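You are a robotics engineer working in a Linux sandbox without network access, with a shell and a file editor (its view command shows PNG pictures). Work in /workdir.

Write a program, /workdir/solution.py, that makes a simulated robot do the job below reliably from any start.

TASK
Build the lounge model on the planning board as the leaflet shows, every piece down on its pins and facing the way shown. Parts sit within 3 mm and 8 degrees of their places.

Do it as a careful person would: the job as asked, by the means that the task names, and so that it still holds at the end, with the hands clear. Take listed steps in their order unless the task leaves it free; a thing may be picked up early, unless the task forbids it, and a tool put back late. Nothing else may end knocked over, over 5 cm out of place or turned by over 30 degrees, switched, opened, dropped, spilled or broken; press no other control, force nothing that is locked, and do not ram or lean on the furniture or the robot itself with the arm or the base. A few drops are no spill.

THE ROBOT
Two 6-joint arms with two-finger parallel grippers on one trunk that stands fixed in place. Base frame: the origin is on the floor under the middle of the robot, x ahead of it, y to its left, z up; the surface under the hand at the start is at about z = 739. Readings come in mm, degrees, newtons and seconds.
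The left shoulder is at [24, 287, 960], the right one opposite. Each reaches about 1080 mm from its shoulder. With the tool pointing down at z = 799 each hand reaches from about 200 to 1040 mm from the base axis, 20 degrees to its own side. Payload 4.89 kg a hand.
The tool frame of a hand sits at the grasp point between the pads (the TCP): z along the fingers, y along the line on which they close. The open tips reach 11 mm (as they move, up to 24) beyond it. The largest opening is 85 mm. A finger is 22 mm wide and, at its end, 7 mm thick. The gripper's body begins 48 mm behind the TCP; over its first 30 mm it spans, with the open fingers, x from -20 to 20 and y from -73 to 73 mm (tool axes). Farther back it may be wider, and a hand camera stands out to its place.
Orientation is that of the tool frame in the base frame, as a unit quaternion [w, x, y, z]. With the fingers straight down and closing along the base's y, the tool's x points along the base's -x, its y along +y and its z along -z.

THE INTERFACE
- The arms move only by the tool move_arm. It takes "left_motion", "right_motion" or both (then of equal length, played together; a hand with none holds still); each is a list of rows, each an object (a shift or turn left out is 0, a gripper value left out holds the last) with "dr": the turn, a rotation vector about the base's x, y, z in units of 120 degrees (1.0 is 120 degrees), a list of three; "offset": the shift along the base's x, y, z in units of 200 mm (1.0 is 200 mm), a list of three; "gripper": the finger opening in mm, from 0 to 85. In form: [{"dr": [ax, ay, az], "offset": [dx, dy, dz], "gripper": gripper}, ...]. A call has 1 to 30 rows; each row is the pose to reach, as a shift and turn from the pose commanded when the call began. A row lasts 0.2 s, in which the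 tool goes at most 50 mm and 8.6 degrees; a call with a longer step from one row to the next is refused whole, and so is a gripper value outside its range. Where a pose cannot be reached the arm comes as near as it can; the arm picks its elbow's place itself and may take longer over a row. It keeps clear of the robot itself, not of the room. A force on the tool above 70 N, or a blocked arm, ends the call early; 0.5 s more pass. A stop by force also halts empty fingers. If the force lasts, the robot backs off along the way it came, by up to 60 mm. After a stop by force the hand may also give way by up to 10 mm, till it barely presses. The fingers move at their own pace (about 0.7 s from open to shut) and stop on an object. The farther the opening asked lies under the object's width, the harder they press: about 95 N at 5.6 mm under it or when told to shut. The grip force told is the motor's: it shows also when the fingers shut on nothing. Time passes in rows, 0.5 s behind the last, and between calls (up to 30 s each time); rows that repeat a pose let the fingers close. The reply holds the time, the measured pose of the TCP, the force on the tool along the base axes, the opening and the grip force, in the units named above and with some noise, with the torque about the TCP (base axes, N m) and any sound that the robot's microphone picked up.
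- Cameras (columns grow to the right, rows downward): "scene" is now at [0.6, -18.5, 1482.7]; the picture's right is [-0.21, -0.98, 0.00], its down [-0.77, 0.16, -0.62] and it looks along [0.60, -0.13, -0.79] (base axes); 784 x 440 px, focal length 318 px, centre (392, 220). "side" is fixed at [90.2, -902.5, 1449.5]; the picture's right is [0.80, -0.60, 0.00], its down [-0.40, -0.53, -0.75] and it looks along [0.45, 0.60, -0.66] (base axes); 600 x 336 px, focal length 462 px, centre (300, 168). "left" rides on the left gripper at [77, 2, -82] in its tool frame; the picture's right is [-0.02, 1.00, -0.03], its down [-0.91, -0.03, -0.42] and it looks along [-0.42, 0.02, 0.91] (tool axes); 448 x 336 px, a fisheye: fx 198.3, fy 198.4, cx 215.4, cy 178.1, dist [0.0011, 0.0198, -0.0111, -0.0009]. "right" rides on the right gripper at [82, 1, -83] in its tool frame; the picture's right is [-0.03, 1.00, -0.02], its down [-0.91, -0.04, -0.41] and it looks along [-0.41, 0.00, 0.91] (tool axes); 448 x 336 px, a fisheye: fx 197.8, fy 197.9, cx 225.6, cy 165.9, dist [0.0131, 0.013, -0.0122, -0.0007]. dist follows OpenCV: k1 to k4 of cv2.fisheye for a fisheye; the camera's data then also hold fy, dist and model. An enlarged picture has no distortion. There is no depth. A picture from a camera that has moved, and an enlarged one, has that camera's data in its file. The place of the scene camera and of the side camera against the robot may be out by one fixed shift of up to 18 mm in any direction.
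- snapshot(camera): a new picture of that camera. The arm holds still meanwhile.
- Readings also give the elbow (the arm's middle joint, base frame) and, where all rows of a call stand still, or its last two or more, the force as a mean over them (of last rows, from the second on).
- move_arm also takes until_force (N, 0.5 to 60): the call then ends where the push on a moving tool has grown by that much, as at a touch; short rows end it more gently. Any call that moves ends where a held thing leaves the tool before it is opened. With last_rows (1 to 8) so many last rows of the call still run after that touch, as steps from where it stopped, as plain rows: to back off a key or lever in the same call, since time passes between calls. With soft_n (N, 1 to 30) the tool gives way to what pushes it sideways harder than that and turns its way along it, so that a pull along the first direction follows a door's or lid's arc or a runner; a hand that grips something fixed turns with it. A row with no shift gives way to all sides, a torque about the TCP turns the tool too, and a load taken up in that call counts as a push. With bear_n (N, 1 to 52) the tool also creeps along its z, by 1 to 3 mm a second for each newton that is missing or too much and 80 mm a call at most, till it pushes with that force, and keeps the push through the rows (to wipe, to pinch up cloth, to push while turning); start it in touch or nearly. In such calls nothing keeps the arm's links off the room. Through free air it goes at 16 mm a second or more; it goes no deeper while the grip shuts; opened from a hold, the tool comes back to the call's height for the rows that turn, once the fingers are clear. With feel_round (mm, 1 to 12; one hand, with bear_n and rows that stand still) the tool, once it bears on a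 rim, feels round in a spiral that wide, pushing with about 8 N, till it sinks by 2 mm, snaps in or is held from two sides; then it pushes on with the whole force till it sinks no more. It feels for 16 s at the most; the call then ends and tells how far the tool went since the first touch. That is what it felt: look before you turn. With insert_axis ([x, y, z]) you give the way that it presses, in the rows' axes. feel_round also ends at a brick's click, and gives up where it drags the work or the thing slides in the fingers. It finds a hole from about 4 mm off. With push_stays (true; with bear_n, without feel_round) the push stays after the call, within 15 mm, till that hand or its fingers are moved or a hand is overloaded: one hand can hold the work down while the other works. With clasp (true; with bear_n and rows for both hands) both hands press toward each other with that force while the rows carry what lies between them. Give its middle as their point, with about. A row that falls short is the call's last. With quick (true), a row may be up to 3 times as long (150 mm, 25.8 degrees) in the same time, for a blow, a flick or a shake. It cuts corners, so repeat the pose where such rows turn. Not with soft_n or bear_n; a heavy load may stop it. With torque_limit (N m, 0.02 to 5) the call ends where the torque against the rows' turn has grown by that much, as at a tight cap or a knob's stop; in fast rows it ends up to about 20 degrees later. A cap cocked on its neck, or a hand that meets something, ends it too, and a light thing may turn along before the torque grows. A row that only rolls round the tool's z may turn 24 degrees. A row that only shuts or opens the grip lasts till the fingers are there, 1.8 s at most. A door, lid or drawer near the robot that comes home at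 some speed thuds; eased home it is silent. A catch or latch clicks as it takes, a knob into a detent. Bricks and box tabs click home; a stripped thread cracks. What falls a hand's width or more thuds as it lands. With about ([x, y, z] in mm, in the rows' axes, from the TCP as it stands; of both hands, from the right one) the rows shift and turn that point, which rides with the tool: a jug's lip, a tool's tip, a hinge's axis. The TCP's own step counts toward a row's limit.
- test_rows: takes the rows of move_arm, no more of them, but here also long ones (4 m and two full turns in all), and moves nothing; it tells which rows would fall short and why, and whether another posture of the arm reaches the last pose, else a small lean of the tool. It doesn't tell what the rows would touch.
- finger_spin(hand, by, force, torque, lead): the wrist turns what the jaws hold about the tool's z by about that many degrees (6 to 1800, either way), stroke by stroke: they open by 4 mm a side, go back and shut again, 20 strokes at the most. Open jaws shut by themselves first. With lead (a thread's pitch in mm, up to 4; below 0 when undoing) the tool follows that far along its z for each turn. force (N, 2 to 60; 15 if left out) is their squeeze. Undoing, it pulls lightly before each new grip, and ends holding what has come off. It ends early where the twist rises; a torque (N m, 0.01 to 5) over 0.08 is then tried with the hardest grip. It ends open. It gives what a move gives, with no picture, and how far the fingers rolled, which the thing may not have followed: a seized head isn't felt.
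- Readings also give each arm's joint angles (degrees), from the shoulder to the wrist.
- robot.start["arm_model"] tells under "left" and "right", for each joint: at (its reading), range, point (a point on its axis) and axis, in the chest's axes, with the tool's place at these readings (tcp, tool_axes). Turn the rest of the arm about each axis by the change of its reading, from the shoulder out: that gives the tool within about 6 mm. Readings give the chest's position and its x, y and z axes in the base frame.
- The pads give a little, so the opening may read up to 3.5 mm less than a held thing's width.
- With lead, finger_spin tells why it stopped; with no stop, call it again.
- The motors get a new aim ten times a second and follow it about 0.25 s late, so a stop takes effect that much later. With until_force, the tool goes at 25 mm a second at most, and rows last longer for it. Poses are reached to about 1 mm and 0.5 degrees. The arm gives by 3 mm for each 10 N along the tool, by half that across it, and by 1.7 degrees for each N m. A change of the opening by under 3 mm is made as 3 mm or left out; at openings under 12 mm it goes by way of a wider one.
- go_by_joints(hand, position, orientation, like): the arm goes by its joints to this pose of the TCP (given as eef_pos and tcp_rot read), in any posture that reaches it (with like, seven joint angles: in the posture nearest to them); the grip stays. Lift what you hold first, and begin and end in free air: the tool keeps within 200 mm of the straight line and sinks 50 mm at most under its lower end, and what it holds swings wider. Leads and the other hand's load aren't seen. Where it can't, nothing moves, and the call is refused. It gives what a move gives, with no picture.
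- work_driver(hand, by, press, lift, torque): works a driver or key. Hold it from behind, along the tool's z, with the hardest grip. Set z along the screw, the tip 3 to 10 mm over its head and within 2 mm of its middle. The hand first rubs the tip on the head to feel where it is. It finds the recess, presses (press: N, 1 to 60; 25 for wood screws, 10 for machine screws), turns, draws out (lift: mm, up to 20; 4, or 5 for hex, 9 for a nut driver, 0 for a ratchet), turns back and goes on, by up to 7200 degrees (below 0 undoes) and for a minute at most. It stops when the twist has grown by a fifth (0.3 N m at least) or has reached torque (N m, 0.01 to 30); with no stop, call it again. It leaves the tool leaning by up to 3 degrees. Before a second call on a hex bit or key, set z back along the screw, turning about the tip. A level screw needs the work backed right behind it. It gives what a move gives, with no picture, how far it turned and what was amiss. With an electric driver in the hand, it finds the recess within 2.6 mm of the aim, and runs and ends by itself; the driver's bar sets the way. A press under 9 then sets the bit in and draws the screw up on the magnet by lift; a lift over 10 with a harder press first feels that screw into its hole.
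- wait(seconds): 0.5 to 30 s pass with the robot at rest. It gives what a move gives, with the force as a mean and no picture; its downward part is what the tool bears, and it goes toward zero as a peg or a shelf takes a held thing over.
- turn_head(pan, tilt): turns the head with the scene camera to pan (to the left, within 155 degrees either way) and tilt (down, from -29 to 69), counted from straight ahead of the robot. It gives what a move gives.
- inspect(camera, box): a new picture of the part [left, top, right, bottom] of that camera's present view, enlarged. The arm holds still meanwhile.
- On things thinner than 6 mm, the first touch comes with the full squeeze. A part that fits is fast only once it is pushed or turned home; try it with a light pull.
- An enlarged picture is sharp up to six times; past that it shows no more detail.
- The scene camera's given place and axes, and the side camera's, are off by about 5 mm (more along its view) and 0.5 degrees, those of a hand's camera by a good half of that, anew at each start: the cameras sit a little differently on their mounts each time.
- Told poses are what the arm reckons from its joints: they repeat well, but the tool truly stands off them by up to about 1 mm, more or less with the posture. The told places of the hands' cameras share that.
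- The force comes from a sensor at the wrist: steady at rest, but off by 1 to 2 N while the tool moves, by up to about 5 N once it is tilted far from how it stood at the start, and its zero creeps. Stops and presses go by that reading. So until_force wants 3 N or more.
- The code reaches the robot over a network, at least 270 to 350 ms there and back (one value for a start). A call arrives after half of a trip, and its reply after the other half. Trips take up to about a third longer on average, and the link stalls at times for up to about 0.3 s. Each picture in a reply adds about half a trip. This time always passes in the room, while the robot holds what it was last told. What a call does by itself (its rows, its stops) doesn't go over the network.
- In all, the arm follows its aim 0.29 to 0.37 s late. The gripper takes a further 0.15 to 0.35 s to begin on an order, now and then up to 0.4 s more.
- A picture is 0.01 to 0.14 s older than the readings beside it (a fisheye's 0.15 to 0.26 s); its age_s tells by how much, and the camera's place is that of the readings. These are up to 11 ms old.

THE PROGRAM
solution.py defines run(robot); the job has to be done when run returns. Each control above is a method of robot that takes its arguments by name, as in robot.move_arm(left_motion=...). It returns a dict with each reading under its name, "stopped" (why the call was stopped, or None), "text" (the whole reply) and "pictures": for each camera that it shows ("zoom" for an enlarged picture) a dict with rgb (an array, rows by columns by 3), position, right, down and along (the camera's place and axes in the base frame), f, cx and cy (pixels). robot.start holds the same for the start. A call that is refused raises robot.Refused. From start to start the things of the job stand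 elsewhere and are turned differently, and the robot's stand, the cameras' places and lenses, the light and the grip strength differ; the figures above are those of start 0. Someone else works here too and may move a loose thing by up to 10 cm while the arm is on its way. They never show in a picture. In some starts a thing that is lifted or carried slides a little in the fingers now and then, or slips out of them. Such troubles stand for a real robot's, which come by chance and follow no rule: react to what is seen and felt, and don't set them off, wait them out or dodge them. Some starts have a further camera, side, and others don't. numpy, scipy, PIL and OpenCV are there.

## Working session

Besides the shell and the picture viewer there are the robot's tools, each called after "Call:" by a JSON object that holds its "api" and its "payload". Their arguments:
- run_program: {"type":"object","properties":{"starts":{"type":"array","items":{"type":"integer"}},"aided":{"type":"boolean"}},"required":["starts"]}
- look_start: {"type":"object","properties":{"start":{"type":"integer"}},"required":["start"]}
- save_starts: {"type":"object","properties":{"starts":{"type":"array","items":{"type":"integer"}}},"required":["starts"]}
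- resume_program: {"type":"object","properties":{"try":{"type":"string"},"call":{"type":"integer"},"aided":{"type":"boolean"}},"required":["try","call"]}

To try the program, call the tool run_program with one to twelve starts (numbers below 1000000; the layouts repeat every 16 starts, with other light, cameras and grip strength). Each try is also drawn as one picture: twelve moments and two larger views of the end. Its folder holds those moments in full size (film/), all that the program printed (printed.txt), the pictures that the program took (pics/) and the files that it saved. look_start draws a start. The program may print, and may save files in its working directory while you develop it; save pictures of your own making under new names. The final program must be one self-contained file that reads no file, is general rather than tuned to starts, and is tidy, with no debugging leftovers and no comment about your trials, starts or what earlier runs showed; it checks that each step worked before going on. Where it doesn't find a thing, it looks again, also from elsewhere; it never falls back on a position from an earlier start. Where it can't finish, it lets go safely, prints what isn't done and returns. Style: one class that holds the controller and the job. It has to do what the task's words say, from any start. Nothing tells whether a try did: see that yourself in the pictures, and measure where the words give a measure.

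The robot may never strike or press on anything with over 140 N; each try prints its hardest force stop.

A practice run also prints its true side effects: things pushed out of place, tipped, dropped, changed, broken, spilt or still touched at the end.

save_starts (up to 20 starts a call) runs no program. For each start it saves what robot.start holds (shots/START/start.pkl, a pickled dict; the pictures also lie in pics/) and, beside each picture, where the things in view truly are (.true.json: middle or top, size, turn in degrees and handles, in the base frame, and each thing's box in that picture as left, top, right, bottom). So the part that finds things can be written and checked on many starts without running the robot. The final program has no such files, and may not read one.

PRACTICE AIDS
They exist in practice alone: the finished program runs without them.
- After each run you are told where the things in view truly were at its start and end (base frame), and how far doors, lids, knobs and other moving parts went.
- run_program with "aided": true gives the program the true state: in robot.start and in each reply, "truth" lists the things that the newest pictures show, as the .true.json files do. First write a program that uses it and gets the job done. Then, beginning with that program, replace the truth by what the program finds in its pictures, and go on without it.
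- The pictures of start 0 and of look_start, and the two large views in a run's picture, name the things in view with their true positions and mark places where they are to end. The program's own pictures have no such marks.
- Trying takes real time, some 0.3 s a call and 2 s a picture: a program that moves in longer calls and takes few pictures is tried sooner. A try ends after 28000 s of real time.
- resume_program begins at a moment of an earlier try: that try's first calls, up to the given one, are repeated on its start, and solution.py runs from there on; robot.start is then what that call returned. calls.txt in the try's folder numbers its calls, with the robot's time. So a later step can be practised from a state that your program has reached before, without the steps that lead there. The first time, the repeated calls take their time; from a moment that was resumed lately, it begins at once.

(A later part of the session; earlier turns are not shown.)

```bash
cd /workdir && cat src/p8_job.py
```

```text
# --------------------------------------------------------------------------- the job

SEARCH_RADIUS = 120
NUDGES = np.array([(0, 0), (1.5, 0), (-1.5, 0), (0, 1.5), (0, -1.5)])  # tried in turn where a piece misses its pins


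class LoungeBuilder:
    """The robot's controller and the job. A step that fails raises RuntimeError."""

    def __init__(self, robot):
        self.robot = robot
        self.readings = robot.start
        self.lenses = {}
        self.mounts = {camera: np.eye(4) for camera in ("scene", *SIDES)}
        self.arms = []
        for name, side in SIDES.items():
            shoulder = np.add(robot.start["chest position"], robot.start["arm_model"][name]["point"][0])
            self.arms.append(Record(name=name, side=side, shoulder=shoulder, held=None,
                                    home=shoulder + (350, side * 40, 260)))
        self.head = self.table = self.scale = self.kit = self.board = self.plate = None
        self.room = self.bare = np.zeros((0, 3))
        self.loose = []  # pieces with their poses in the base frame
        self.built = []  # pieces with their poses in the board's frame

    # ----- controller

    def reading(self, arm, what):
        return np.asarray(self.readings[f"{arm.name}_{what}"], float)

    def opening(self, arm):
        return float(self.reading(arm, "grip_width"))

    def tool(self, arm):
        turn = Rotation.from_quat(np.roll(self.reading(arm, "tcp_rot"), -1))
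        return make_pose(self.reading(arm, "eef_pos"), turn.as_rotvec(degrees=True))

    def follow(self, arm, poses, opening=None, **options):
        """Runs the tool through the poses. Returns why it was stopped, or None."""
        fingers = {} if opening is None else {"gripper": float(np.clip(opening, 0, FULL_OPENING))}
        for part in np.array_split(poses, -(-len(poses) // 30)):
            start = self.tool(arm)
            rows = [{"offset": ((pose - start)[:3, 3] / 200).tolist(),
                     "dr": (turn_between(start, pose) / 120).tolist(), **fingers} for pose in part]
            self.readings = self.robot.move_arm(**{f"{arm.name}_motion": rows}, **options)
            stopped = self.readings["stopped"]
            if piece := arm.held:
                piece.pose = self.tool(arm) @ arm.grip
                if self.opening(arm) < 2.5 or "left the tool" in str(stopped):
                    arm.held = None
                    raise RuntimeError(f"the {piece.kind.name} slipped out of the fingers")
            if stopped:
                return stopped
        return None

    def move(self, arm, *stops, step=40, opening=None):
        """Moves through free air by way of the stops, and comes to rest at the last."""
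        stops = [self.tool(arm), *stops]
        poses = [pose for start, end in zip(stops, stops[1:]) for pose in glide(arm, start, end, step)]
        stopped = self.follow(arm, poses + poses[-1:], opening)
        if stopped:
            raise RuntimeError(f"the {arm.name} arm was stopped: {stopped}")
        if np.linalg.norm((self.tool(arm) - stops[-1])[:3, 3]) > 8:
            raise RuntimeError(f"the {arm.name} arm fell short")

    def feel(self, arm, pose, force, step):
        """Moves slowly toward the pose. Tells whether the tool met something on the way."""
        return bool(self.follow(arm, glide(arm, self.tool(arm), pose, step), until_force=force))

    def rise(self, arm, height):
        self.move(arm, moved(self.tool(arm), height * Z), step=15)

    def set_fingers(self, arm, opening):
        self.follow(arm, [self.tool(arm)] * 3, opening)

    def travel(self, arm, pose, opening=None):
        """Goes round everything to a pose in free air, once the other arm is out of the way."""
        for other in self.arms:
            if other is not arm:
                self.park(other)
        width = max(self.opening(arm), opening or 0)
        self.move(arm, *plan_route(arm, self.tool(arm), pose, width, self.scene(arm.held)), opening=opening)

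    def park(self, arm):
        if np.linalg.norm(self.tool(arm)[:3, 3] - arm.home) > 20:
            home = tool_pose(arm, arm.home, -Z, 0)
            self.move(arm, *plan_route(arm, self.tool(arm), home, self.opening(arm), self.scene(arm.held)))

    # ----- cameras

    def picture(self, camera, box):
        view = make_view(self.robot.inspect(camera=camera, box=box)["pictures"]["zoom"])
        view.camera, view.pose = camera, view.told @ self.mounts[camera]
        view.screens = [hand_screen(self.tool(arm), self.opening(arm)) for arm in self.arms if arm.name == camera]
        return view

    def look(self, arm, point, radius):
        """An enlarged view of a point's surroundings from that hand, or without one from the head."""
        camera, eye = (arm.name, self.tool(arm) @ arm.eye) if arm else ("scene", self.head)
        way = apply(np.linalg.inv(eye @ self.mounts[camera]), point)
        return self.picture(camera, zoom_box(self.lenses[camera], way, min(radius / np.linalg.norm(way), 0.66)))

    def overview(self):
        """The whole table from the head, pieced together from enlarged pictures."""
        size = np.array(self.lenses["scene"]["rgb"].shape[1::-1] * 2)
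        return stitch([self.picture("scene", (size * (left, top, left + 0.34, top + 0.34)).round().tolist())
                       for top in (0.17, 0.49) for left in (0.01, 0.33, 0.65)])

    def vantage(self, arm, target, offset, roll=0):
        """The tool's pose with the camera at this offset from the target and looking at it. Where that
        is out of reach or near an obstacle, the camera swings round toward the robot."""
        distance = np.linalg.norm(offset)
        for _ in range(40):
            pose = tool_pose(arm, target + offset, -offset, roll) @ make_pose(turn=10 * Y) @ make_pose(-arm.eye[:3, 3])
            if reach_to_spare(arm, pose) > 5 and arm_clearance(self.room, arm, pose, FULL_OPENING) > 40:
                return pose
            offset = offset + 25 * unit(arm.home + 80 * Z - target - offset)
            offset = unit(offset) * max(distance, np.linalg.norm(offset))
        raise RuntimeError("there is no room for the camera")

    def views_around(self, spot):
        """Views of a spot from above and from both sides."""
        arm = min(self.arms, key=lambda arm: np.linalg.norm(arm.shoulder - spot))
        back = unit((arm.shoulder - spot) * (1, 1, 0))
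        views = []
        for slant, swing in ((0.65, -80), (0.1, 0), (0.65, 80)):
            self.travel(arm, self.vantage(arm, spot, 330 * unit(Z + slant * apply(make_pose(turn=swing * Z), back))))
            views.append(self.look(arm, spot, SEARCH_RADIUS + 30))
        return views

    # ----- what is where

    def model(self):
        """The board with all that is built on it, as one body."""
        return self.plate + [part for piece in self.built for part in piece.solids], self.board

    def neighbours(self, piece):
        """The bodies near enough to hide a part of this piece or to show behind it."""
        return [self.model()] + [(other.kind.solids, other.pose) for other in self.loose
                                 if other is not piece and np.linalg.norm((other.pose - piece.pose)[:3, 3]) < 160]

    def scene(self, without=None):
        """All that a hand has to keep clear of."""
        things = [apply(piece.pose, piece.kind.skin) for piece in self.loose if piece is not without]
        things += [apply(self.board @ piece.pose, piece.kind.skin) for piece in self.built]
        things.append(apply(self.board, self.plate_skin))
        return Record(table=self.table, things=np.concatenate(things), room=self.room)

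    def still_to_build(self):
        return [name for name, *_ in PLAN[len(self.built):]]

    def place_of(self, step):
        """The pose on the board that the leaflet gives for this step's piece."""
        _, place, turn, _ = PLAN[step]
        return make_pose(np.multiply(place, self.scale), turn * Z)

    def free_spots(self, piece, count):
        """Places on the bare table, roomy and handy for both arms, where the piece can be set down."""
        scene = self.scene(piece)
        grid = pixel_grid((20, 35)).reshape(-1, 2) * 25 + TABLE_MIDDLE[:2] - (300, 425)
        bare = np.unique(np.rint(self.bare[:, :2] / 10), axis=0) * 10
        radius = piece.kind.radius + 25
        grid = grid[KDTree(bare).query_ball_point(grid, radius, return_length=True) > 0.9 * np.pi * (radius / 10) ** 2]
        gaps = KDTree(np.r_[scene.things, scene.room][:, :2]).query(grid)[0] - piece.kind.radius
        merits = np.minimum(gaps, 70) - 0.15 * np.linalg.norm(grid - TABLE_MIDDLE[:2] + (120, 0), axis=1)
        spots = []
        for spot, gap in zip(grid[np.argsort(-merits)], gaps[np.argsort(-merits)]):
            if gap > 10 and len(spots) < count and all(np.linalg.norm(spot - other[:2]) > 200 for other in spots):
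                spots.append(np.r_[spot, self.table])
        return spots

    def stops(self, piece, rests):
        """Poses for setting the piece down, resting in one of these ways."""
        poses = [make_pose(spot, turn * Z) for spot in self.free_spots(piece, 3) for turn in range(0, 360, 30)]
        return [pose @ moved(rest, apply(rest, piece.kind.middle) * (-1, -1, 0)) for pose in poses for rest in rests]

    # ----- getting to know the work

    def open_eyes(self):
        """Takes the hands out of the way and turns the head to the table."""
        for arm in self.arms:
            self.move(arm, moved(self.tool(arm), (arm.home[2] - self.tool(arm)[2, 3]) * Z),
                      tool_pose(arm, arm.home, -Z, 0), opening=FULL_OPENING)
        self.robot.turn_head(pan=0, tilt=50)
        for camera in self.mounts:
            self.lenses[camera] = self.robot.snapshot(camera=camera)["pictures"][camera]
        self.head = make_view(self.lenses["scene"]).told
        for arm in self.arms:
            arm.eye = np.linalg.inv(self.tool(arm)) @ make_view(self.lenses[arm.name]).told

    def map_room(self):
        """Finds what stands up from the table, by pictures from high above it."""
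        points = []
        for arm in self.arms:
            for target, offset in (((-170, 620, 60), (-130, -170, 540)), ((220, 580, 120), (-360, -150, 500)),
                                   ((250, 130, 120), (-380, 120, 500))):
                target = TABLE_MIDDLE + np.multiply(target, (1, arm.side, 1))
                pose = self.vantage(arm, target, np.multiply(offset, (1, arm.side, 1)))
                views = []
                for aside in (0 * X, 70 * arm.side * pose[:3, 1], 60 * pose[:3, 0]):
                    self.move(arm, moved(pose, aside))
                    views.append(self.look(arm, target + aside, 400))
                points.append(stereo_points(views))
            self.move(arm, tool_pose(arm, arm.home, -Z, 0))
        points = np.concatenate(points)
        return points[(np.abs(points - TABLE_MIDDLE - 150 * X) < (600, 1000, 450)).all(1)]

    def measure_board(self, overview):
        """Finds the board, and from views all round it the table's level, the kit's scale and the
        true places of the cameras."""
        plate = make_board(1)[:2]
        match, guess = find_board(overview, TABLE_MIDDLE + BOARD_THICKNESS * Z, 450,
                                  np.arange(0, 360, 2.5), np.arange(0.85, 1.18, 0.025))
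        if match < 0.6:
            raise RuntimeError("the planning board is not to be seen")
        line, guess = trace_board(overview, plate, guess)
        lines, middle = [line], guess[:3, 3]
        self.adopt_board(guess)
        for arm in self.arms:
            back = unit((arm.shoulder - middle) * (1, 1, 0))
            for distance, slant, swing, roll in ((420, 0.2, 0, 0), (350, 0.7, 70, 90), (250, 0.25, 0, 160),
                                                 (260, 0.8, 0, 0), (350, 0.7, -70, -90), (240, 0.25, 0, -100)):
                offset = distance * unit(Z + slant * apply(make_pose(turn=swing * Z), back))
                self.travel(arm, self.vantage(arm, middle, offset, roll))
                view = self.look(arm, middle, 220)
                match, pose = find_board(view, middle, 70, heading(guess) + np.linspace(-3, 3, 5),
                                         scale_of(guess) * np.arange(0.86, 1.15, 0.015))
                lines.append(trace_board(view, plate, pose)[0])
        board, self.mounts, supports = calibrate(lines, plate, guess)
        self.adopt_board(board)
        note("board", self.board[:3, 3], heading(board), self.table, self.scale * 340, np.array(supports))
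        if min(supports) < 0.5:
            raise RuntimeError("the views of the planning board do not agree")

    def adopt_board(self, pose):
        self.scale = scale_of(pose)
        self.board = make_pose(pose[:3, 3], heading(pose) * Z)
        self.table = pose[2, 3] - BOARD_THICKNESS * self.scale
        self.plate, self.kit = make_board(self.scale), make_kit(self.scale)
        skin = skin_of(self.plate[:1] + self.plate[2:], 5)
        self.plate_skin = skin[skin[:, 2] > -BOARD_THICKNESS / 2]

    def track_board(self, view, around=()):
        """Follows the board, which lies loose, through a small shift."""
        solids, pose = self.model()
        pose = sweep_pose(view, solids, pose, (range(-10, 11), range(-10, 11), 0, 0, 0, 0), around, spacing=3)
        fit = fit_pose([view], solids, pose, (4, 2, 1), around=around, spacing=3)
        note("track board", (fit.pose - self.board)[:2, 3], heading(fit.pose) - heading(self.board), fit.support, len(fit.lines[0].points))
        if fit.support < 0.4:
            raise RuntimeError("the board is not where it was")
        self.board = fit.pose

    def take_stock(self, view):
        """Finds the board and all loose pieces anew in an overview."""
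        match, pose = find_board(view, self.board[:3, 3], 200, heading(self.board) + np.arange(-60, 61, 2), [self.scale])
        self.board = make_pose(pose[:3, 3], heading(pose) * Z)
        self.track_board(view)
        self.bare, specks = scan_table(view, self.table, [self.model()])
        missing, self.loose = self.still_to_build(), []
        kit = {name: kind for name, kind in self.kit.items() if any(twin.name in missing for twin in kind.twins)}
        for piece in find_pieces(view, kit, specks, self.table, [self.model()]):
            if piece.kind.name in missing:
                missing.remove(piece.kind.name)
                self.loose.append(piece)
                note("found", piece.kind.name, piece.pose[:2, 3], heading(piece.pose), piece.quality, piece.lead)
        note("missing", missing)

    def survey(self):
        self.open_eyes()
        points = self.map_room()
        self.room = columns_under(points, TABLE_MIDDLE[2] + 40)
        self.measure_board(self.overview())
        for arm in self.arms:
            self.park(arm)
        self.take_stock(self.overview())
        apart = KDTree(self.scene().things).query(points)[0] > 22
        self.room = columns_under(points[apart], self.table)

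    # ----- handling a piece

    def check_piece(self, arm, piece, reach):
        """Takes a close look at a loose piece and corrects what is known of it."""
        kind, around = piece.kind, self.neighbours(piece)
        middle = apply(piece.pose, kind.middle)
        view = self.look(arm, middle, 1.2 * kind.radius + reach + 10)
        _, pose = likeness(cropped(view, middle, 1.8 * kind.radius + reach + 10, 1.2), kind, piece.pose, reach)
        twins = [twin for twin in kind.twins if twin is not kind and twin.name in self.still_to_build()]
        seen = examine(view, [kind, *twins], pose, (4, 2, 1), around, lead=piece.lead)
        note("look", kind.name, (seen.pose - piece.pose)[:2, 3], turn_between(piece.pose, seen.pose)[2], seen.quality, piece.lead, seen.lead)
        if seen.quality < FAIR_MATCH - 0.07:
            raise RuntimeError(f"the {kind.name} is not where it was")
        piece.kind, piece.pose, piece.lead = seen.kind, seen.pose, seen.lead

    def pick_up(self, piece, carry):
        """Takes the piece as planned. Returns False if it lies otherwise than the plan assumed."""
        arm, grasp, kind = carry.arm, carry.grasp, piece.kind
        piece.pose = carry.start
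        opening = grasp.width + 2 * FINGER_PLAY
        tips = apply(piece.pose @ grasp.pose, [(x, 0, tip_reach(opening)) for x in (-11, 11)])[:, 2].min()
        just_above = min(apply(piece.pose, kind.points)[:, 2].max() + 8 - tips, 50)
        self.travel(arm, moved(piece.pose @ grasp.pose, 80 * Z), opening)
        self.check_piece(arm, piece, 20)
        if (piece.kind is not kind or np.linalg.norm((piece.pose - carry.start)[:3, 3]) > 5
                or np.linalg.norm(turn_between(piece.pose, carry.start)) > 6):
            return False
        self.move(arm, moved(piece.pose @ grasp.pose, just_above * Z), step=20)
        self.check_piece(arm, piece, 6)
        if self.feel(arm, piece.pose @ grasp.pose, 5, 4):
            raise RuntimeError(f"the fingers met something beside the {kind.name}")
        self.set_fingers(arm, 0)
        note("grip", self.opening(arm), grasp.width, self.reading(arm, "grasp_force"), (np.linalg.inv(self.tool(arm)) @ piece.pose @ grasp.pose)[:3, 3])
        if not -4 < self.opening(arm) - grasp.width < 3:
            self.set_fingers(arm, opening)
            raise RuntimeError(f"the fingers did not get hold of the {kind.name}")
        arm.held, arm.width = piece, self.opening(arm)
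        miss = np.linalg.inv(self.tool(arm)) @ piece.pose @ grasp.pose
        squared = make_pose(miss[:3, 3] * (1, 0, 1), turn_between(np.eye(4), miss) * Y)
        arm.grip = squared @ np.linalg.inv(grasp.pose)
        self.rise(arm, 60)
        return True

    def sight_held(self, arm):
        """The held piece's pose as the hand's camera shows it; it may have slid down in the fingers."""
        piece, pads = arm.held, self.tool(arm) @ make_pose(12 * Z)
        view = self.look(arm, apply(piece.pose, piece.kind.middle), 1.2 * piece.kind.radius + 14)
        level = unit(cross(pads[:3, 1], -Z))
        setting = dict(around=self.neighbours(piece), spacing=1.5,
                       axes=np.array([level, pads[:3, 1], cross(level, pads[:3, 1])]).T)
        solids = resized(piece.kind.solids, 1, np.linalg.inv(pads) @ piece.pose)
        slides = ((-1, 0, 1), (-0.7, 0, 0.7), np.arange(-3, 14, 0.5), 0, range(-12, 13, 3), 0)
        fit = fit_pose([view], solids, sweep_pose(view, solids, pads, slides, **setting), (1.5, 1),
                       (0.2, 0.5, 2, 0, 3, 0), **setting)
        note("held", (fit.pose - pads)[:3, 3] @ setting["axes"], turn_between(pads, fit.pose) @ pads[:3, 1], fit.support)
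        if fit.support < 0.35:
            raise RuntimeError(f"the {piece.kind.name} has turned in the fingers")
        return fit.pose @ np.linalg.inv(pads) @ piece.pose

    def let_go(self, arm):
        """Opens the fingers a little and draws the hand away upward."""
        arm.held.pose, arm.held = self.tool(arm) @ arm.grip, None
        self.set_fingers(arm, arm.width + 2 * FINGER_PLAY)
        self.rise(arm, 70)

    def set_down(self, arm, pose):
        """Puts the held piece on the table."""
        piece, tool = arm.held, pose @ np.linalg.inv(arm.grip)
        self.travel(arm, moved(tool, 60 * Z))
        if not self.feel(arm, moved(tool, 6 * Z), 5, 5):
            self.feel(arm, moved(tool, -5 * Z), 4, 1.5)
        self.let_go(arm)
        piece.pose = pose

    def push_home(self, arm, place, nudge):
        """Lowers the held piece onto its pins at this place of the board, aiming off by the nudge
        along the tool's axes. Tells whether it went all the way down."""
        piece, depth = arm.held, arm.held.kind.depth

        def tool_at(height):
            axes = (self.board @ place @ np.linalg.inv(arm.grip))[:3, :2].T
            pose = moved(self.board @ place, height * Z + nudge @ unit(axes * (1, 1, 0)))
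            return canted(arm, pose @ np.linalg.inv(arm.grip), pose[:3, 3])

        def height(pose):
            return (pose - self.board @ place)[2, 3]

        self.travel(arm, tool_at(50))
        view = self.look(arm, (self.board @ place)[:3, 3] + 30 * self.tool(arm)[:3, 0], 120)
        self.track_board(view, [([solid("hand", piece.kind.points)], piece.pose)])
        touched = self.feel(arm, tool_at(depth + 3), 6, 5) or self.feel(arm, tool_at(-6), 8, 2)
        if 1 < height(piece.pose) < depth:
            note("stuck", height(piece.pose))
            touched = self.feel(arm, moved(self.tool(arm), -(height(piece.pose) + 8) * Z), 15, 2)
        note("pushed", nudge, height(piece.pose), (np.linalg.inv(tool_at(0)) @ self.tool(arm))[:3, 3], self.reading(arm, "wrist_force") @ self.tool(arm)[:3, :3], touched)
        if touched and (height(piece.pose) < 0.5 * depth or height(self.sight_held(arm)) < 0.4 * depth):
            return True
        self.rise(arm, 50 - height(piece.pose))
        return False

    def add_to_model(self, arm, place):
        """Lets go of the piece that sits on its pins, and makes sure that it stays there."""
        piece = arm.held
        self.let_go(arm)
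        view = self.look(arm, apply(piece.pose, piece.kind.middle), 100)
        self.track_board(view, [(piece.kind.solids, self.board @ place)])
        fit = fit_pose([view], piece.kind.solids, self.board @ place, (3, 1.5, 1), (9, 9, 0, 0, 0, 0), [self.model()])
        note("placed", piece.kind.name, (fit.pose - self.board @ place)[:2, 3], fit.support)
        if np.linalg.norm((fit.pose - self.board @ place)[:3, 3]) > 2.6 or fit.support < 0.4:
            raise RuntimeError(f"the {piece.kind.name} does not sit in its place")
        self.loose = [other for other in self.loose if other is not piece]
        self.built.append(Record(kind=piece.kind, pose=place, solids=resized(piece.kind.solids, 1, place)))

    # ----- the leaflet's steps

    def advance(self):
        """Does one carry toward the next step of the leaflet."""
        step = len(self.built)
        kind = self.kit[PLAN[step][0]]
        goals = same_poses(kind, self.board @ self.place_of(step))
        pieces = [piece for piece in self.loose if piece.kind is kind]
        if not pieces:
            raise RuntimeError(f"no {kind.name} is to be seen")
        grasps = grasps_of(kind)

        def plan(piece, stops):
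            return piece, plan_carry(self.arms, grasps, same_poses(kind, piece.pose), goals, stops, self.scene(piece))

        piece, carry = min((plan(piece, []) for piece in pieces), key=lambda pair: min(pair[1].cost, pair[1].least + REGRIP_COST))
        if carry.cost > carry.least + REGRIP_COST:
            piece, carry = plan(piece, self.stops(piece, kind.rests[:1]))
        note("PLAN", step, kind.name, piece.pose[:2, 3], carry.arm.name, carry.cost, carry.last, "w", carry.grasp.width, "contact", carry.grasp.contact, "lean", angle_between((carry.start @ carry.grasp.pose)[:3, 2], -Z))
        if not np.isfinite(carry.cost):
            raise RuntimeError(f"the {kind.name} cannot be reached")
        place = np.linalg.inv(self.board) @ carry.end
        if not self.pick_up(piece, carry):
            return
        if carry.last:
            self.fit_in(carry.arm, place)
        else:
            self.set_down(carry.arm, carry.end)

    def awkwardness(self, arm, pose, scene):
        """How awkward it is to hold the held piece in this pose."""
        return holding_costs([arm], [Record(pose=np.linalg.inv(arm.grip), width=arm.width)], pose, scene).item()

    def fit_in(self, arm, place):
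        """Tries the held piece on its pins till it goes down; if it will not, it is put aside.
        The table top does not show which way its holes lie, so it is tried crosswise too."""
        crosswise = make_pose(turn=90 * Z)
        places, blind = [place], arm.held.kind.name == "table top"
        if blind:
            others = same_poses(arm.held.kind, place @ crosswise)
            costs = [self.awkwardness(arm, self.board @ other, self.scene(arm.held)) for other in others]
            if min(costs) < 2 * REGRIP_COST:
                places.append(others[np.argmin(costs)])
        for nudge, place in itertools.product(NUDGES, places):
            if self.push_home(arm, place, nudge):
                return self.add_to_model(arm, place)
        if blind:
            arm.grip = arm.grip @ crosswise
        return self.put_aside(arm)

    def put_aside(self, arm):
        """Sets the held piece down on a free spot."""
        piece = arm.held
        upward = (self.tool(arm) @ arm.grip)[2, :3]
        stops = self.stops(piece, [max(piece.kind.rests, key=lambda rest: rest[2, :3] @ upward)])
        scene = self.scene(piece)
        self.set_down(arm, min(stops, key=lambda stop: self.awkwardness(arm, stop, scene)))

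    def withdraw(self):
        """Puts down what the hands hold and takes them away from the work."""
        for arm in self.arms:
            if self.tool(arm)[2, 3] < self.table + 110:
                self.rise(arm, 60)
            if arm.held:
                self.put_aside(arm)
            self.park(arm)

    def build(self):
        self.survey()
        setbacks = 0
        for _ in range(3 * len(PLAN)):
            if len(self.built) == len(PLAN) or setbacks > 5:
                break
            try:
                self.advance()
            except (RuntimeError, self.robot.Refused) as trouble:
                print(f"Step {len(self.built) + 1}: {trouble}; looking again.")
                note("TROUBLE", trouble)
                setbacks += 1
                self.withdraw()
                self.take_stock(self.overview())
        self.withdraw()
        self.look(None, self.board[:3, 3], 170)
        print("built", len(self.built))


def run(robot):
    LoungeBuilder(robot).build()
```

```bash
cd /workdir && cat src/p1_geom.py src/p2_kit.py
```

```text
"""Builds the lounge model on its planning board, in the order of the leaflet.

Lengths are in mm and angles in degrees. A pose is a 4 x 4 matrix. Every thing is
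described as a few convex solids, which serve for finding it in pictures and for
keeping the hands clear of it.
"""
import itertools
from types import SimpleNamespace as Record

import cv2
import numpy as np
from scipy import ndimage
from scipy.optimize import least_squares
from scipy.spatial import ConvexHull, KDTree
from scipy.spatial.transform import Rotation

# ------------------------------------------------------------------------- geometry

X, Y, Z = np.eye(3)
TABLE_MIDDLE = np.array([680.0, 0.0, 740.0])  # roughly where the robot has its work before it


def unit(v):
    v = np.asarray(v, float)
    return v / np.maximum(np.linalg.norm(v, axis=-1, keepdims=True), 1e-9)


def make_pose(place=(0, 0, 0), turn=(0, 0, 0)):
    """The pose with this origin and this rotation vector."""
    pose = np.eye(4)
    pose[:3, :3] = cv2.Rodrigues(np.radians(np.asarray(turn, float)))[0]
    pose[:3, 3] = place
    return pose


def turn_between(first, second):
    """The rotation vector that takes the first pose's axes to the second's."""
    return Rotation.from_matrix(second[:3, :3] @ first[:3, :3].T).as_rotvec(degrees=True)


def moved(pose, shift=(0, 0, 0), turn=(0, 0, 0)):
    """The pose shifted, and turned about its own origin, along the outer axes."""
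    new = make_pose(pose[:3, 3] + shift, turn)
    new[:3, :3] = new[:3, :3] @ pose[:3, :3]
    return new


def apply(pose, points):
    return np.asarray(points, float) @ pose[:3, :3].T + pose[:3, 3]


def heading(pose):
    return np.degrees(np.arctan2(pose[1, 0], pose[0, 0]))


def scale_of(pose):
    return np.linalg.norm(pose[:3, 0])


def angle_between(a, b):
    return np.degrees(np.arccos(np.clip(unit(a) @ unit(b), -1, 1)))


def solid(stuff, points):
    """The convex hull of the points, made of the named stuff."""
    points = np.asarray(points, float)
    hull = ConvexHull(points)
    points = points[hull.vertices]
    middle = (points.min(0) + points.max(0)) / 2
    return Record(stuff=stuff, points=points, planes=np.unique(hull.equations.round(5), axis=0),
                  middle=middle, radius=np.linalg.norm(points - middle, axis=1).max())


def block(stuff, xs, ys, zs, rounding=0.0):
    """A box between these limits, with rounded edges."""
    spans = [(low + rounding, high - rounding) for low, high in (xs, ys, zs)]
    corners = np.array(list(itertools.product(*spans)), float)
    if rounding:
        a, b = np.radians(np.mgrid[0:360:30, -90:91:30].reshape(2, -1))
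        ball = np.stack([np.cos(a) * np.cos(b), np.sin(a) * np.cos(b), np.sin(b)], 1)
        corners = np.unique((corners[:, None] + rounding * ball).reshape(-1, 3).round(6), axis=0)
    return solid(stuff, corners)


def turned(stuff, profile, at=(0, 0, 0), sides=20):
    """An upright round solid; the profile lists (radius, height)."""
    angles = (np.arange(sides) + 0.5) * 2 * np.pi / sides
    rings = [(r * np.cos(a), r * np.sin(a), z) for r, z in profile for a in angles]
    return solid(stuff, np.array(rings) + at)


def skin_of(solids, spacing=4.0):
    """Points all over the solids' faces."""
    skin = []
    for part in solids:
        half = np.ptp(part.points, axis=0) / 2
        box = np.stack(np.meshgrid(*[np.linspace(-h, h, int(2 * h / spacing) + 2) for h in half]), -1)
        box = box[np.isclose(np.abs(box), half).any(-1)]
        room = -(part.planes[:, :3] @ part.middle + part.planes[:, 3])
        skin.append(part.middle + box / (box @ part.planes[:, :3].T / room).max(1, keepdims=True))
    return np.concatenate(skin)


def first_hits(origin, rays, bodies):
    """For each ray the number of the first solid that it meets, counted through all bodies, or -1,
    and how much the face there looks upward. A body is a pair of a list of solids and a pose."""
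    depth, upness = np.full(len(rays), np.inf), np.ones(len(rays))
    hits = np.full(len(rays), -1)
    numbers = itertools.count()
    rays = unit(rays)
    for solids, pose in bodies:
        back = np.linalg.inv(pose)
        start, ways = apply(back, origin), rays @ back[:3, :3].T
        for part, number in zip(solids, numbers):
            gap = part.middle - start
            near = np.flatnonzero(gap @ gap - (ways @ gap * scale_of(pose)) ** 2 < part.radius ** 2)
            if not len(near):
                continue
            rate = (ways[near] @ part.planes[:, :3].T + 1e-12).astype(np.float32)
            cut = -(part.planes[:, :3] @ start + part.planes[:, 3]).astype(np.float32) / rate
            entries = cut * (rate < 0)
            face = entries.argmax(1)
            enter = entries[np.arange(len(near)), face]
            met = (enter < np.where(rate > 0, cut, np.inf).min(1)) & (enter < depth[near])
            depth[near[met]] = enter[met]
            hits[near[met]] = number
            upness[near[met]] = part.planes[face[met], :3] @ pose[2, :3]
    return hits, upness


# -------------------------------------------------------------------------- pictures

# Tones are the logarithms of brightness, of red over green and of green over blue, so a step
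# in tone does not depend on the light.
TO_TONES = np.array([[1 / 3, 2, 0], [1 / 3, -2, 2], [1 / 3, 0, -2]], np.float32)
BLACK_LEVEL = 14


def make_view(picture):
    """A picture with its camera: told is the camera's pose as given, pose as corrected.
    Screens are bodies that stand in the way."""
    told = np.eye(4)
    told[:3] = np.array([picture[k] for k in ("right", "down", "along", "position")], float).T
    told[:3, :3] = Rotation.from_matrix(told[:3, :3]).as_matrix()
    image = np.asarray(picture["rgb"], np.float32) + BLACK_LEVEL
    return Record(image=image, told=told, pose=told, f=picture["f"], screens=[],
                  centre=np.array([picture["cx"], picture["cy"]]) - 0.5,
                  size=np.array(image.shape[1::-1]))


def project(view, points, camera=None):
    camera = view.pose if camera is None else camera
    local = (points - camera[:3, 3]) @ camera[:3, :3]
    return view.centre + view.f * local[..., :2] / np.maximum(local[..., 2:], 1.0)


def rays_through(view, pixels):
    flat = (np.asarray(pixels, float) - view.centre) / view.f
    return np.concatenate([flat, np.ones_like(flat[..., :1])], -1) @ view.pose[:3, :3].T


def on_level(view, pixels, height):
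    """The points at this height that the pixels show."""
    rays = rays_through(view, pixels)
    return view.pose[:3, 3] + rays * (height - view.pose[2, 3]) / np.minimum(rays[..., 2:], -0.01)


def shown(view, pixels, bodies):
    """The results of first_hits for an array of pixels."""
    rays = rays_through(view, pixels.reshape(-1, 2))
    return [result.reshape(pixels.shape[:-1]) for result in first_hits(view.pose[:3, 3], rays, bodies)]


def pixel_grid(high, low=(0, 0)):
    return np.stack(np.meshgrid(*map(np.arange, low, high)), -1)


def tones_of(image):
    return np.log(image) @ TO_TONES


def in_picture(view, pixels, margin=2):
    return ((pixels >= margin) & (pixels <= view.size - 1 - margin)).all(-1)


def pixel_size(view, point):
    return max((point - view.pose[:3, 3]) @ view.pose[:3, 2], 20.0) / view.f


def read_image(image, pixels):
    """The image at a two-dimensional array of pixel positions."""
    return cv2.remap(image, np.clip(pixels, -9, 9999).astype(np.float32), None, cv2.INTER_LINEAR,
                     borderMode=cv2.BORDER_REPLICATE)


# --------------------------------------------------------------------------- the kit

# Sizes are those of the drawing; the kit's true scale is measured on the board.
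# The board's origin is the middle of its top, with x to the right and y to the back as the
# leaflet's plan shows it. A piece's origin is the middle of its foot, and it faces -y.
BOARD = ((-170, 170), (-125, 125))
RUG = ((-91.5, 75.1), (-100, 47.3))
BOARD_THICKNESS = 20
PIN_HEIGHT = 7

# The leaflet's steps: piece, place, turn, and the number of the step that it stands on.
PLAN = [
    ("corner seat", (-125, 80, 0), 0, None),
    ("seat", (-73.5, 80, 0), 0, None),
    ("seat", (-22, 80, 0), 0, None),
    ("seat", (-125, 28.5, 0), 90, None),
    ("seat", (-125, -23, 0), 90, None),
    ("armrest", (12.5, 80, 0), 90, None),
    ("armrest", (-125, -57.5, 0), 0, None),
    ("corner backrest", (-125, 80, 25), 0, 0),
    ("backrest", (-73.5, 97.5, 25), 0, 1),
    ("backrest", (-22, 97.5, 25), 0, 2),
    ("backrest", (-142.5, 28.5, 25), 90, 3),
    ("backrest", (-142.5, -23, 25), 90, 4),
    ("table frame", (-35, -8, 0), 0, None),
    ("table top", (-35, -8, 23), 0, 12),
    ("pouffe", (40, -72, 0), 0, None),
    ("sideboard", (100, 92, 0), 0, None),
    ("armchair", (115, -25, 0), -90, None),
    ("lamp stand", (-126, -102, 0), 0, None),
    ("lamp shade", (-126, -102, 66), 0, 17),
]

# The tone of each stuff against the table's.
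TONES = {
    "table": (0, 0, 0), "board": (0.46, 0.08, 0.2), "rug": (0.02, 0.21, 0.3),
    "fabric": (0.28, 0.17, 0.28), "cream": (0.5, 0.07, 0.16), "blue": (-0.25, -0.5, -0.5),
    "plinth": (-0.8, 0.37, 0.32), "wood": (-0.4, 0.6, 0.42), "rust": (-0.25, 0.8, 0.5),
    "black": (-1.0, -0.06, -0.11), "brass": (-0.1, 0.35, 0.75), "hole": (-1.3, 0.4, 0.35),
}


def pin(x, y, z, height=PIN_HEIGHT):
    return turned("brass", [(2.45, 0), (2.45, height - 3), (0.8, height - 0.5)], (x, y, z), 10)


def slab(stuff, half_x, half_y, bottom, top, rounding=0.0):
    return block(stuff, (-half_x, half_x), (-half_y, half_y), (bottom, top), rounding)


def drawings():
    """For each kind of piece: its solids; its holds, each the middle and the half sizes of a box
    and the axes along which the fingers may close on it; in how many turns about its axis it is
    the same (0 if it is round) and in how many it has the same outline; the holes in its foot
    and how deep the pins go into them."""
    def kind(solids, holds, alike=1, similar=None, holes=((-14, 0), (14, 0)), depth=PIN_HEIGHT):
        holes = [(x, y, 0) for x, y in holes] if alike else [(0, 0, 0)]
        mouths = [turned("hole", [(3.6, -0.05), (3.6, 0.5)], hole, 10) for hole in holes]
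        return Record(solids=solids + mouths, holds=holds, alike=alike, similar=similar or alike,
                      holes=holes, depth=depth)

    seat = [slab("fabric", 25, 25, 8, 25, 3.5), slab("plinth", 24, 24, 0, 8)]
    seat_holds = [((0, 0, 16.5), (25, 25, 8.5), "xy")]
    return {
        "corner seat": kind(seat + [pin(-17.5, -14, 25), pin(14, 17.5, 25)], seat_holds, similar=4),
        "seat": kind(seat + [pin(-14, 17.5, 25), pin(14, 17.5, 25)], seat_holds, similar=4),
        "armrest": kind([slab("rust", 25, 8, 13, 38, 3.5), slab("rust", 24, 7, 0, 13)],
                        [((0, 0, 25), (25, 8, 12), "xy")], alike=2, depth=12),
        "corner backrest": kind([block("fabric", (-25, 24.5), (10, 25), (7, 25), 3.5),
                                 block("fabric", (-25, -10), (-24.5, 25), (7, 25), 3.5),
                                 block("plinth", (-24, 23.5), (11, 24), (0, 7)),
                                 block("plinth", (-24, -11), (-23.5, 24), (0, 7))],
                                [((7, 17.5, 16), (16, 7.5, 9), "y"), ((-17.5, -7, 16), (7.5, 16, 9), "x")],
                                holes=((-17.5, -14), (14, 17.5))),
        "backrest": kind([slab("fabric", 24.5, 7.5, 7, 25, 3.5), slab("plinth", 23.5, 6.5, 0, 7)],
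                         [((0, 0, 16), (24.5, 7.5, 9), "xy")], alike=2),
        "table frame": kind([slab("wood", 21, 21, 0, 23), pin(-14, 0, 23), pin(14, 0, 23)],
                            [((0, 0, 11.5), (21, 21, 11.5), "xy")], alike=2, similar=4),
        "table top": kind([slab("cream", 26, 26, 0, 10, 0.8)], [((0, 0, 5), (26, 26, 5), "xy")], alike=2, similar=4),
        "pouffe": kind([turned("rust", [(14, 0), (16.6, 3), (16.6, 16.6), (13, 20.2)])],
                       [((0, 0, 10), (6, 16.6, 8), "y")], alike=0),
        "sideboard": kind([slab("wood", 55.9, 13, 9, 44), slab("plinth", 52, 10.5, 0, 9),
                           block("cream", (-53, 53), (-14.1, -12), (11, 42.5))],
                          [((x, 0, 27), (20, 13, 17), "y") for x in (0, -36, 36)]
                          + [((x, 0, 22), (16, 10.5, 22), "z") for x in (0, -36, 36)],
                          similar=2, holes=((-35, 0), (35, 0))),
        "armchair": kind([block("blue", (-20, 20), (-24, 24), (8, 25), 3.5),
                          block("blue", (-25, 25), (12, 24), (8, 52), 3.5),
                          block("blue", (-25, -16), (-23, 24), (8, 37), 3.5),
                          block("blue", (16, 25), (-23, 24), (8, 37), 3.5), slab("plinth", 22, 22, 0, 8)],
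                         [((0, 0, 23), (25, 23, 14), "x"), ((0, 0, 16.5), (16, 24, 8.5), "y")]),
        "lamp stand": kind([turned("black", [(13, 0), (13, 16)]), turned("black", [(3, 16), (3, 76.5), (1.4, 78)])],
                           [((0, 0, 36), (3, 3, 20), "y")], alike=0, depth=14),
        "lamp shade": kind([turned("cream", [(14, 0), (12, 20)])],
                           [((0, 0, 9), (6, 13.5, 9), "y")], alike=0, depth=12),
    }


def resized(solids, scale, pose=np.eye(4)):
    return [solid(part.stuff, apply(pose, part.points * scale)) for part in solids]


def make_board(scale):
    """The board's solids: the plate, the rug printed on it and the pins."""
    kinds = drawings()
    pins = [pin(*apply(make_pose(place, turn * Z), hole), kinds[name].depth)
            for name, place, turn, base in PLAN if base is None for hole in kinds[name].holes]
    plate = [block("board", *BOARD, (-BOARD_THICKNESS, 0)), block("rug", *RUG, (0, 0.05))]
    return resized(plate + pins, scale)


def resting_poses(kind):
    """The ways in which a piece can lie on a level surface through the origin, upright first."""
    planes = ConvexHull(kind.points).equations
    heights = -(planes[:, :3] @ kind.balance + planes[:, 3])
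    rests = [np.eye(4)]
    for down in (Z, X, Y, -X, -Y)[:{0: 2, 1: 5, 2: 3}[kind.alike]]:
        for _ in range(20):
            face = (planes[:, :3] @ down / heights).argmax()
            down = planes[face, :3]
        turn = Rotation.align_vectors([-Z], [down])[0].as_rotvec(degrees=True)
        if all(angle_between(-down, rest[2, :3]) > 10 for rest in rests):
            rests.append(make_pose(-planes[face, 3] * Z, turn))
    return rests


def same_poses(kind, pose):
    """All poses in which the piece takes up the same space; for a round one, a choice of them."""
    return [pose @ make_pose(turn=turn * Z) for turn in np.arange(0, 360, 360 / (kind.alike or 20))]


def make_kit(scale):
    """The kinds of pieces at their true size."""
    kit = drawings()
    for name, kind in kit.items():
        kind.name, kind.depth = name, kind.depth * scale
        kind.solids = resized(kind.solids, scale)
        kind.shape = [part for part in kind.solids if part.stuff in (kind.solids[0].stuff, "plinth")]
        kind.twins = [kit["seat"], kit["corner seat"]] if name.endswith("seat") else [kind]
        kind.skin = skin_of(kind.solids)
        kind.points = np.concatenate([part.points for part in kind.solids])
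        kind.box = np.array([kind.points.min(0), kind.points.max(0)]).T
        kind.middle = kind.box.mean(1)
        kind.centred = resized(kind.solids, 1, make_pose(-kind.middle))
        kind.balance = np.average([part.middle for part in kind.solids], 0,
                                  [ConvexHull(part.points).volume for part in kind.solids])
        kind.radius = np.linalg.norm(kind.points - kind.middle, axis=1).max()
        kind.holds = [(np.multiply(middle, scale), np.multiply(half, scale), axes)
                      for middle, half, axes in kind.holds]
        kind.rests = resting_poses(kind)
    return kit
```

```bash
cd /workdir && cat src/p3_edges.py src/p4_board.py
```

```text
# ---------------------------------------------------------------- fitting by outlines

CLEAR_STEP = 0.3  # a step in tone of this size counts as a full edge


def outline(view, body, around, spacing, ground):
    """Points on the visible outlines of a body's solids, each with its outward normal in
    the picture and the step in tone expected there. Ground is the stuff behind it all."""
    solids, pose = body
    points, normals, owners = [], [], []
    for number, part in enumerate(solids):
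        pixels = project(view, apply(pose, part.points))
        ring = cv2.convexHull(pixels.astype(np.float32), returnPoints=False)[:, 0]
        sides = part.points[np.roll(ring, -1)] - part.points[ring]
        steps = pixels[np.roll(ring, -1)] - pixels[ring]
        lengths = np.linalg.norm(steps, axis=1) * pixel_size(view, apply(pose, part.middle))
        ends = np.r_[0, np.cumsum(np.minimum(lengths, np.linalg.norm(sides, axis=1)) + 1e-6)]
        count = max(int(ends[-1] / spacing), 8)
        along = np.interp((np.arange(count) + 0.5) / count * ends[-1], ends, np.arange(len(ends)))
        side = along.astype(int)
        points.append(part.points[ring][side] + sides[side] * (along - side)[:, None])
        normals.append(unit(steps[side][:, ::-1] * [1, -1]))
        owners.append(np.full(count, number))
    points, normals, owners = map(np.concatenate, (points, normals, owners))
    pixels = project(view, apply(pose, points))
    bodies = [body, *around, *view.screens]
    stuffs = np.array([part.stuff for parts, _ in bodies for part in parts] + [ground])
    aside = normals * max(1.2, 0.6 / pixel_size(view, pose[:3, 3]))
    inner, outer = shown(view, np.array([pixels - aside, pixels + aside]), bodies)[0]
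    edged = ((stuffs[outer] != stuffs[owners]) | (outer >= len(solids))) & ((inner == owners) | (inner >= len(solids)))
    keep = edged & (inner == owners) & (stuffs[outer] != "hand") & in_picture(view, pixels)
    tones = np.array([TONES.get(stuff, (np.nan,) * 3) for stuff in stuffs])
    return Record(view=view, points=points[keep], pixels=pixels[keep], normals=normals[keep],
                  stuffs=stuffs[owners[keep]], owners=owners[keep], seen=keep.sum() / max(edged.sum(), 1),
                  expected=np.nan_to_num(tones[inner] - tones[outer])[keep],
                  grain=pixel_size(view, pose[:3, 3]))


def scan_edges(line, reach):
    """Adds to an outline how strong an edge lies at each offset along its normals."""
    blur = np.clip(0.08 * reach / line.grain, 1.0, 3.0)
    half = int(reach / line.grain + 2 * blur + 4)
    line.offsets = np.arange(-half, half + 1)
    if not len(line.points):
        line.strength = np.zeros((0, len(line.offsets)))
        return line
    across = line.pixels[:, None] + line.normals[:, None] * line.offsets[:, None]
    along = (line.normals[:, ::-1] * [1, -1])[:, None]
    colours = np.mean([read_image(line.view.image, across + k * along) for k in (-1.5, 0, 1.5)], 0)
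    slopes = ndimage.gaussian_filter1d(colours, blur, axis=1, order=1, mode="nearest")
    levels = ndimage.gaussian_filter1d(colours, 4 * blur, axis=1, mode="nearest")
    steps = -3.2 * blur * slopes / levels @ TO_TONES
    size = np.linalg.norm(steps, axis=2)
    fitting = np.einsum("nkc,nc->nk", steps, unit(line.expected))
    known = np.linalg.norm(line.expected, axis=1, keepdims=True) > 0.35
    line.strength = np.where(known, np.maximum(1.3 * fitting - 0.3 * size, 0), size)
    return line


def pick_edges(line, reach):
    """Adds to an outline the edge that each point most likely belongs to, with a weight."""
    strength = scan_edges(line, reach).strength
    before, here, after = strength[:, :-2], strength[:, 1:-1], strength[:, 2:]
    nearness = np.exp(-0.5 * (line.offsets[1:-1] / max(0.7 * reach / line.grain, 1.5)) ** 2)
    peaks = here * nearness * ((here >= before) & (here > after))
    best = np.arange(len(peaks)), peaks.argmax(1)
    bend = np.maximum(2 * here[best] - before[best] - after[best], 1e-6)
    fraction = np.clip((after[best] - before[best]) / (2 * bend), -1, 1)
    line.targets = line.pixels + line.normals * (line.offsets[best[1] + 1] + fraction)[:, None]
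    line.weights = np.clip((peaks[best] - 0.04) / (CLEAR_STEP - 0.1), 0, 1)
    return line


def edge_gaps(line, pose, camera=None):
    """How far, in pixels, the outline at this pose lies from its edges."""
    pixels = project(line.view, apply(pose, line.points), camera)
    return ((pixels - line.targets) * line.normals).sum(1)


def close_gaps(gaps, lines, reach, values, leeway):
    """Adjusts the values so that gaps(values), one array for each outline, become small.
    Stray edges count little, and each value is drawn to zero according to its leeway."""
    weights = np.concatenate([line.weights for line in lines])
    scatter = np.concatenate([np.full(len(line.weights), max(0.7, 0.15 * reach / line.grain))
                              for line in lines])
    errors = np.concatenate(gaps(values)) / scatter
    slopes = np.stack([(np.concatenate(gaps(values + 0.01 * step)) / scatter - errors) / 0.01
                       for step in np.eye(len(values))], 1)
    pull = np.asarray(leeway, float) ** -2
    change = np.zeros(len(values))
    for slack in (6, 4, 3, 2, 1.5, 1, 1, 1):
        weighted = slopes.T * weights / (1 + ((errors + slopes @ change) / slack) ** 2)
        change = -np.linalg.solve(weighted @ slopes + np.diag(pull), weighted @ errors + pull * values)
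    return values + change


def edge_support(line, pose):
    """For each point of the outline, from 0 to 1, how well an edge bears it out."""
    return line.weights * (np.abs(edge_gaps(line, pose)) < max(1.2, 0.6 / line.grain))


ON_TABLE = (20, 20, 0, 0, 0, 20)  # leeway of a thing that can only slide and turn where it stands


def fit_pose(views, solids, pose, reaches, leeway=ON_TABLE, around=(), ground="table",
             spacing=2.0, axes=np.eye(3)):
    """Moves a body till its outline lies on the edges in the views, looking for them within each
    of the reaches in turn. Leeway tells how far it may shift along and turn about the axes."""
    free = np.flatnonzero(leeway)

    def posed(values):
        change = np.zeros(6)
        change[free] = values
        return moved(pose, axes @ change[:3], axes @ change[3:])

    values = np.zeros(len(free))
    for reach in reaches:
        lines = [pick_edges(outline(view, (solids, posed(values)), around, spacing, ground), reach)
                 for view in views]
        values = close_gaps(lambda v: [edge_gaps(line, posed(v)) for line in lines], lines, reach,
                            values, np.take(leeway, free))
    support = np.concatenate([edge_support(line, posed(values)) for line in lines])
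    return Record(pose=posed(values), support=support.sum() / max(len(support), 8),
                  seen=max(line.seen for line in lines), lines=lines)


def sweep_pose(view, solids, pose, ranges, around=(), ground="table", spacing=2.0, axes=np.eye(3)):
    """The best match of a body's outline among all shifts along and turns about the axes that
    the six ranges list."""
    trials = np.array(list(itertools.product(*map(np.atleast_1d, ranges))), float)
    line = scan_edges(outline(view, (solids, pose), around, spacing, ground), 1.5 * np.abs(trials).max())
    if not len(line.points):
        return pose
    line.targets = line.pixels
    rates = np.array([edge_gaps(line, moved(pose, axes @ step[:3], axes @ step[3:])) for step in np.eye(6)])
    columns = np.clip(np.rint(trials @ rates).astype(int) - line.offsets[0], 0, len(line.offsets) - 1)
    scores = np.tanh(line.strength / CLEAR_STEP)[np.arange(len(line.points)), columns].sum(1)
    change = trials[scores.argmax()]
    return moved(pose, axes @ change[:3], axes @ change[3:])


# ------------------------------------------------------- the board and the cameras


def find_board(view, near, span, turns, scales):
    """Searches a view for the light plate with the darker rug, within span of a point at the
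    level of its top. Returns the match (up to 1) and the board's pose with its apparent scale."""
    cell = 3.0
    border = int(BOARD[0][1] * max(scales) / cell) + 2
    inner = int(span / cell)
    axis = np.arange(-inner - border, inner + border + 1) * cell
    grid = np.stack(np.meshgrid(axis, axis, 0, indexing="ij"), -1)[:, :, 0]
    light = cv2.GaussianBlur(np.log(view.image.mean(2)), None, 0.5 * cell / pixel_size(view, near))

    def window(sums, i, j):
        return sums[border + i:border + i + 2 * inner + 1, border + j:border + j + 2 * inner + 1]

    best = (-1, None)
    for turn in turns:
        frame = make_pose(near, turn * Z)
        pixels = project(view, apply(frame, grid))
        flat = cv2.GaussianBlur(read_image(light, pixels), None, 0.8)
        rise_x, rise_y = (np.clip(slope / 0.06, -1, 1) * in_picture(view, pixels) for slope in np.gradient(flat))
        rise_x, rise_y = rise_x.cumsum(1), rise_y.cumsum(0)
        for scale in scales:
            total, length = 0, 0
            for limits, sign in ((BOARD, 1), (RUG, -1.5)):
                (x0, x1), (y0, y1) = np.rint(np.multiply(limits, scale / cell)).astype(int)
                both = rise_x + rise_y
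                total += sign * (window(both, x0, y1) + window(both, x1, y0)
                                 - window(both, x0, y0) - window(both, x1, y1))
                length += 2 * abs(sign) * (x1 - x0 + y1 - y0)
            i, j = np.unravel_index(total.argmax(), total.shape)
            if total[i, j] / length > best[0]:
                pose = frame @ make_pose(grid[border + i, border + j]) @ np.diag([scale] * 3 + [1])
                best = (total[i, j] / length, pose)
    return best


def stretched(pose, values):
    """A pose that holds a scale, changed by a shift, a turn and a growth in percent."""
    return moved(pose, values[:3], values[3] * Z) @ np.diag([1 + values[4] / 100] * 3 + [1])


def trace_board(view, plate, guess):
    """The plate's outline on its edges in one view, and the pose and scale that put it there."""
    values = np.zeros(5)
    for reach in (9, 6, 3):
        line = pick_edges(outline(view, (plate, stretched(guess, values)), (), 5, "table"), reach)
        values = close_gaps(lambda v: [edge_gaps(line, stretched(guess, v))], [line], reach, values,
                            (20, 20, 0.01, 5, 5))
    return line, stretched(guess, values)


def calibrate(lines, plate, guess):
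    """From the plate's outlines in several views: the board's pose with its scale, how each
    camera truly sits on its mount, and how well each view agrees with that."""
    views = [line.view for line in lines]
    cameras = sorted({view.camera for view in views})
    leeway = [40, 40, 15, 10, 10]
    for camera in cameras:
        leeway += [12] * 3 + [0.5] * 3 if camera == "scene" else [2.5, 2.5, 5] + [0.3] * 3
    shared = len(leeway)
    leeway += [0.25] * 3 * len(views)  # an arm stands a little off its told pose

    def mounts(values):
        return {camera: make_pose(*change) for camera, change in zip(cameras, values[5:shared].reshape(-1, 2, 3))}

    def poses(values):
        mount = mounts(values)
        return [moved(view.told @ mount[view.camera], shift)
                for view, shift in zip(views, values[shared:].reshape(-1, 3))]

    def gaps(values):
        board = stretched(guess, values)
        return [edge_gaps(line, board, pose) for line, pose in zip(lines, poses(values))]

    values = np.zeros(len(leeway))
    for reach in (40, 10, 3):
        values = close_gaps(gaps, lines, reach, values, leeway)
    for reach in (3, 1.5):
        for view, pose in zip(views, poses(values)):
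            view.pose = pose
        lines = [pick_edges(outline(view, (plate, stretched(guess, values)), (), 5, "table"), reach)
                 for view in views]
        values = close_gaps(gaps, lines, reach, values, leeway)
    for view, pose in zip(views, poses(values)):
        view.pose = pose
    board = stretched(guess, values)
    return board, mounts(values), [edge_support(line, board).sum() / max(len(line.points), 30) for line in lines]


def stitch(views):
    """One view from enlarged pictures of a camera that stood still. Where none shows, it is black."""
    f = min(view.f for view in views)
    low = np.min([-view.centre * f / view.f for view in views], 0)
    high = np.max([(view.size - view.centre) * f / view.f for view in views], 0)
    size = (high - low).astype(int)
    grid = pixel_grid(size) + low
    total, weight = 0, 0
    for view in views:
        pixels = grid * view.f / f + view.centre
        share = np.clip(np.minimum(pixels, view.size - 1 - pixels).min(-1), 0, 40)[..., None].astype(np.float32)
        total, weight = total + share * read_image(view.image, pixels), weight + share
    image = np.maximum(total / (weight + 1e-6), BLACK_LEVEL)
    return Record(**{**vars(views[0]), "image": image, "f": f, "centre": -low, "size": size})


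def stereo_points(views):
    """The points in space on which the first view agrees with the others, taken a little aside."""
    def detail(view):
        tones = tones_of(view.image)
        band = cv2.GaussianBlur(tones, None, 1.0) - cv2.GaussianBlur(tones, None, 2.5)
        return band / np.sqrt(cv2.blur((band ** 2).sum(2), (7, 7)) + 0.012 ** 2)[..., None]

    first, *others = views
    details = [detail(view) for view in views]
    corners = np.array([(0, 0), (1, 0), (0, 1), (1, 1)]) * first.size
    depths = 1 / np.linspace(1 / 180, 1 / 2500, 160)
    scores = []
    for depth in depths:
        plane = first.pose[:3, 3] + depth * rays_through(first, corners)
        matches = []
        for view, pattern in zip(others, details[1:]):
            warp = cv2.getPerspectiveTransform(np.float32(project(view, plane)), np.float32(corners))
            product = details[0] * cv2.warpPerspective(pattern, warp, first.size)
            matches.append(cv2.blur(product, (9, 9))[::2, ::2].sum(2))
        scores.append(np.min(matches, 0))
    scores = np.array(scores)
    best, peak = scores.argmax(0), scores.max(0)
    rival = np.where(np.abs(np.arange(len(depths))[:, None, None] - best) > 6, scores, 0).max(0)
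    sure = (peak > 0.4) & (rival < 0.65 * peak)
    sure &= np.abs(ndimage.median_filter(np.where(sure, best, -9), 5) - best) <= 2
    pixels = pixel_grid(first.size)[::2, ::2][sure]
    points = first.pose[:3, 3] + rays_through(first, pixels) * depths[best[sure], None]
    return points[shown(first, pixels, first.screens)[0] < 0]


def columns_under(points, table, cell=12):
    """Points that fill the space between the table and the groups of points above it."""
    points = points[points[:, 2] > table + 30]
    points = points[KDTree(points).query_ball_point(points, 1.5 * cell, return_length=True) >= 8]
    cells, members = np.unique(np.rint(points[:, :2] / cell), axis=0, return_inverse=True)
    tops = np.zeros(len(cells))
    np.maximum.at(tops, members.ravel(), points[:, 2])
    return np.array([(x, y, z) for (x, y), top in zip(cells * cell, tops)
                     for z in np.arange(top, table, -2 * cell)]).reshape(-1, 3)
```

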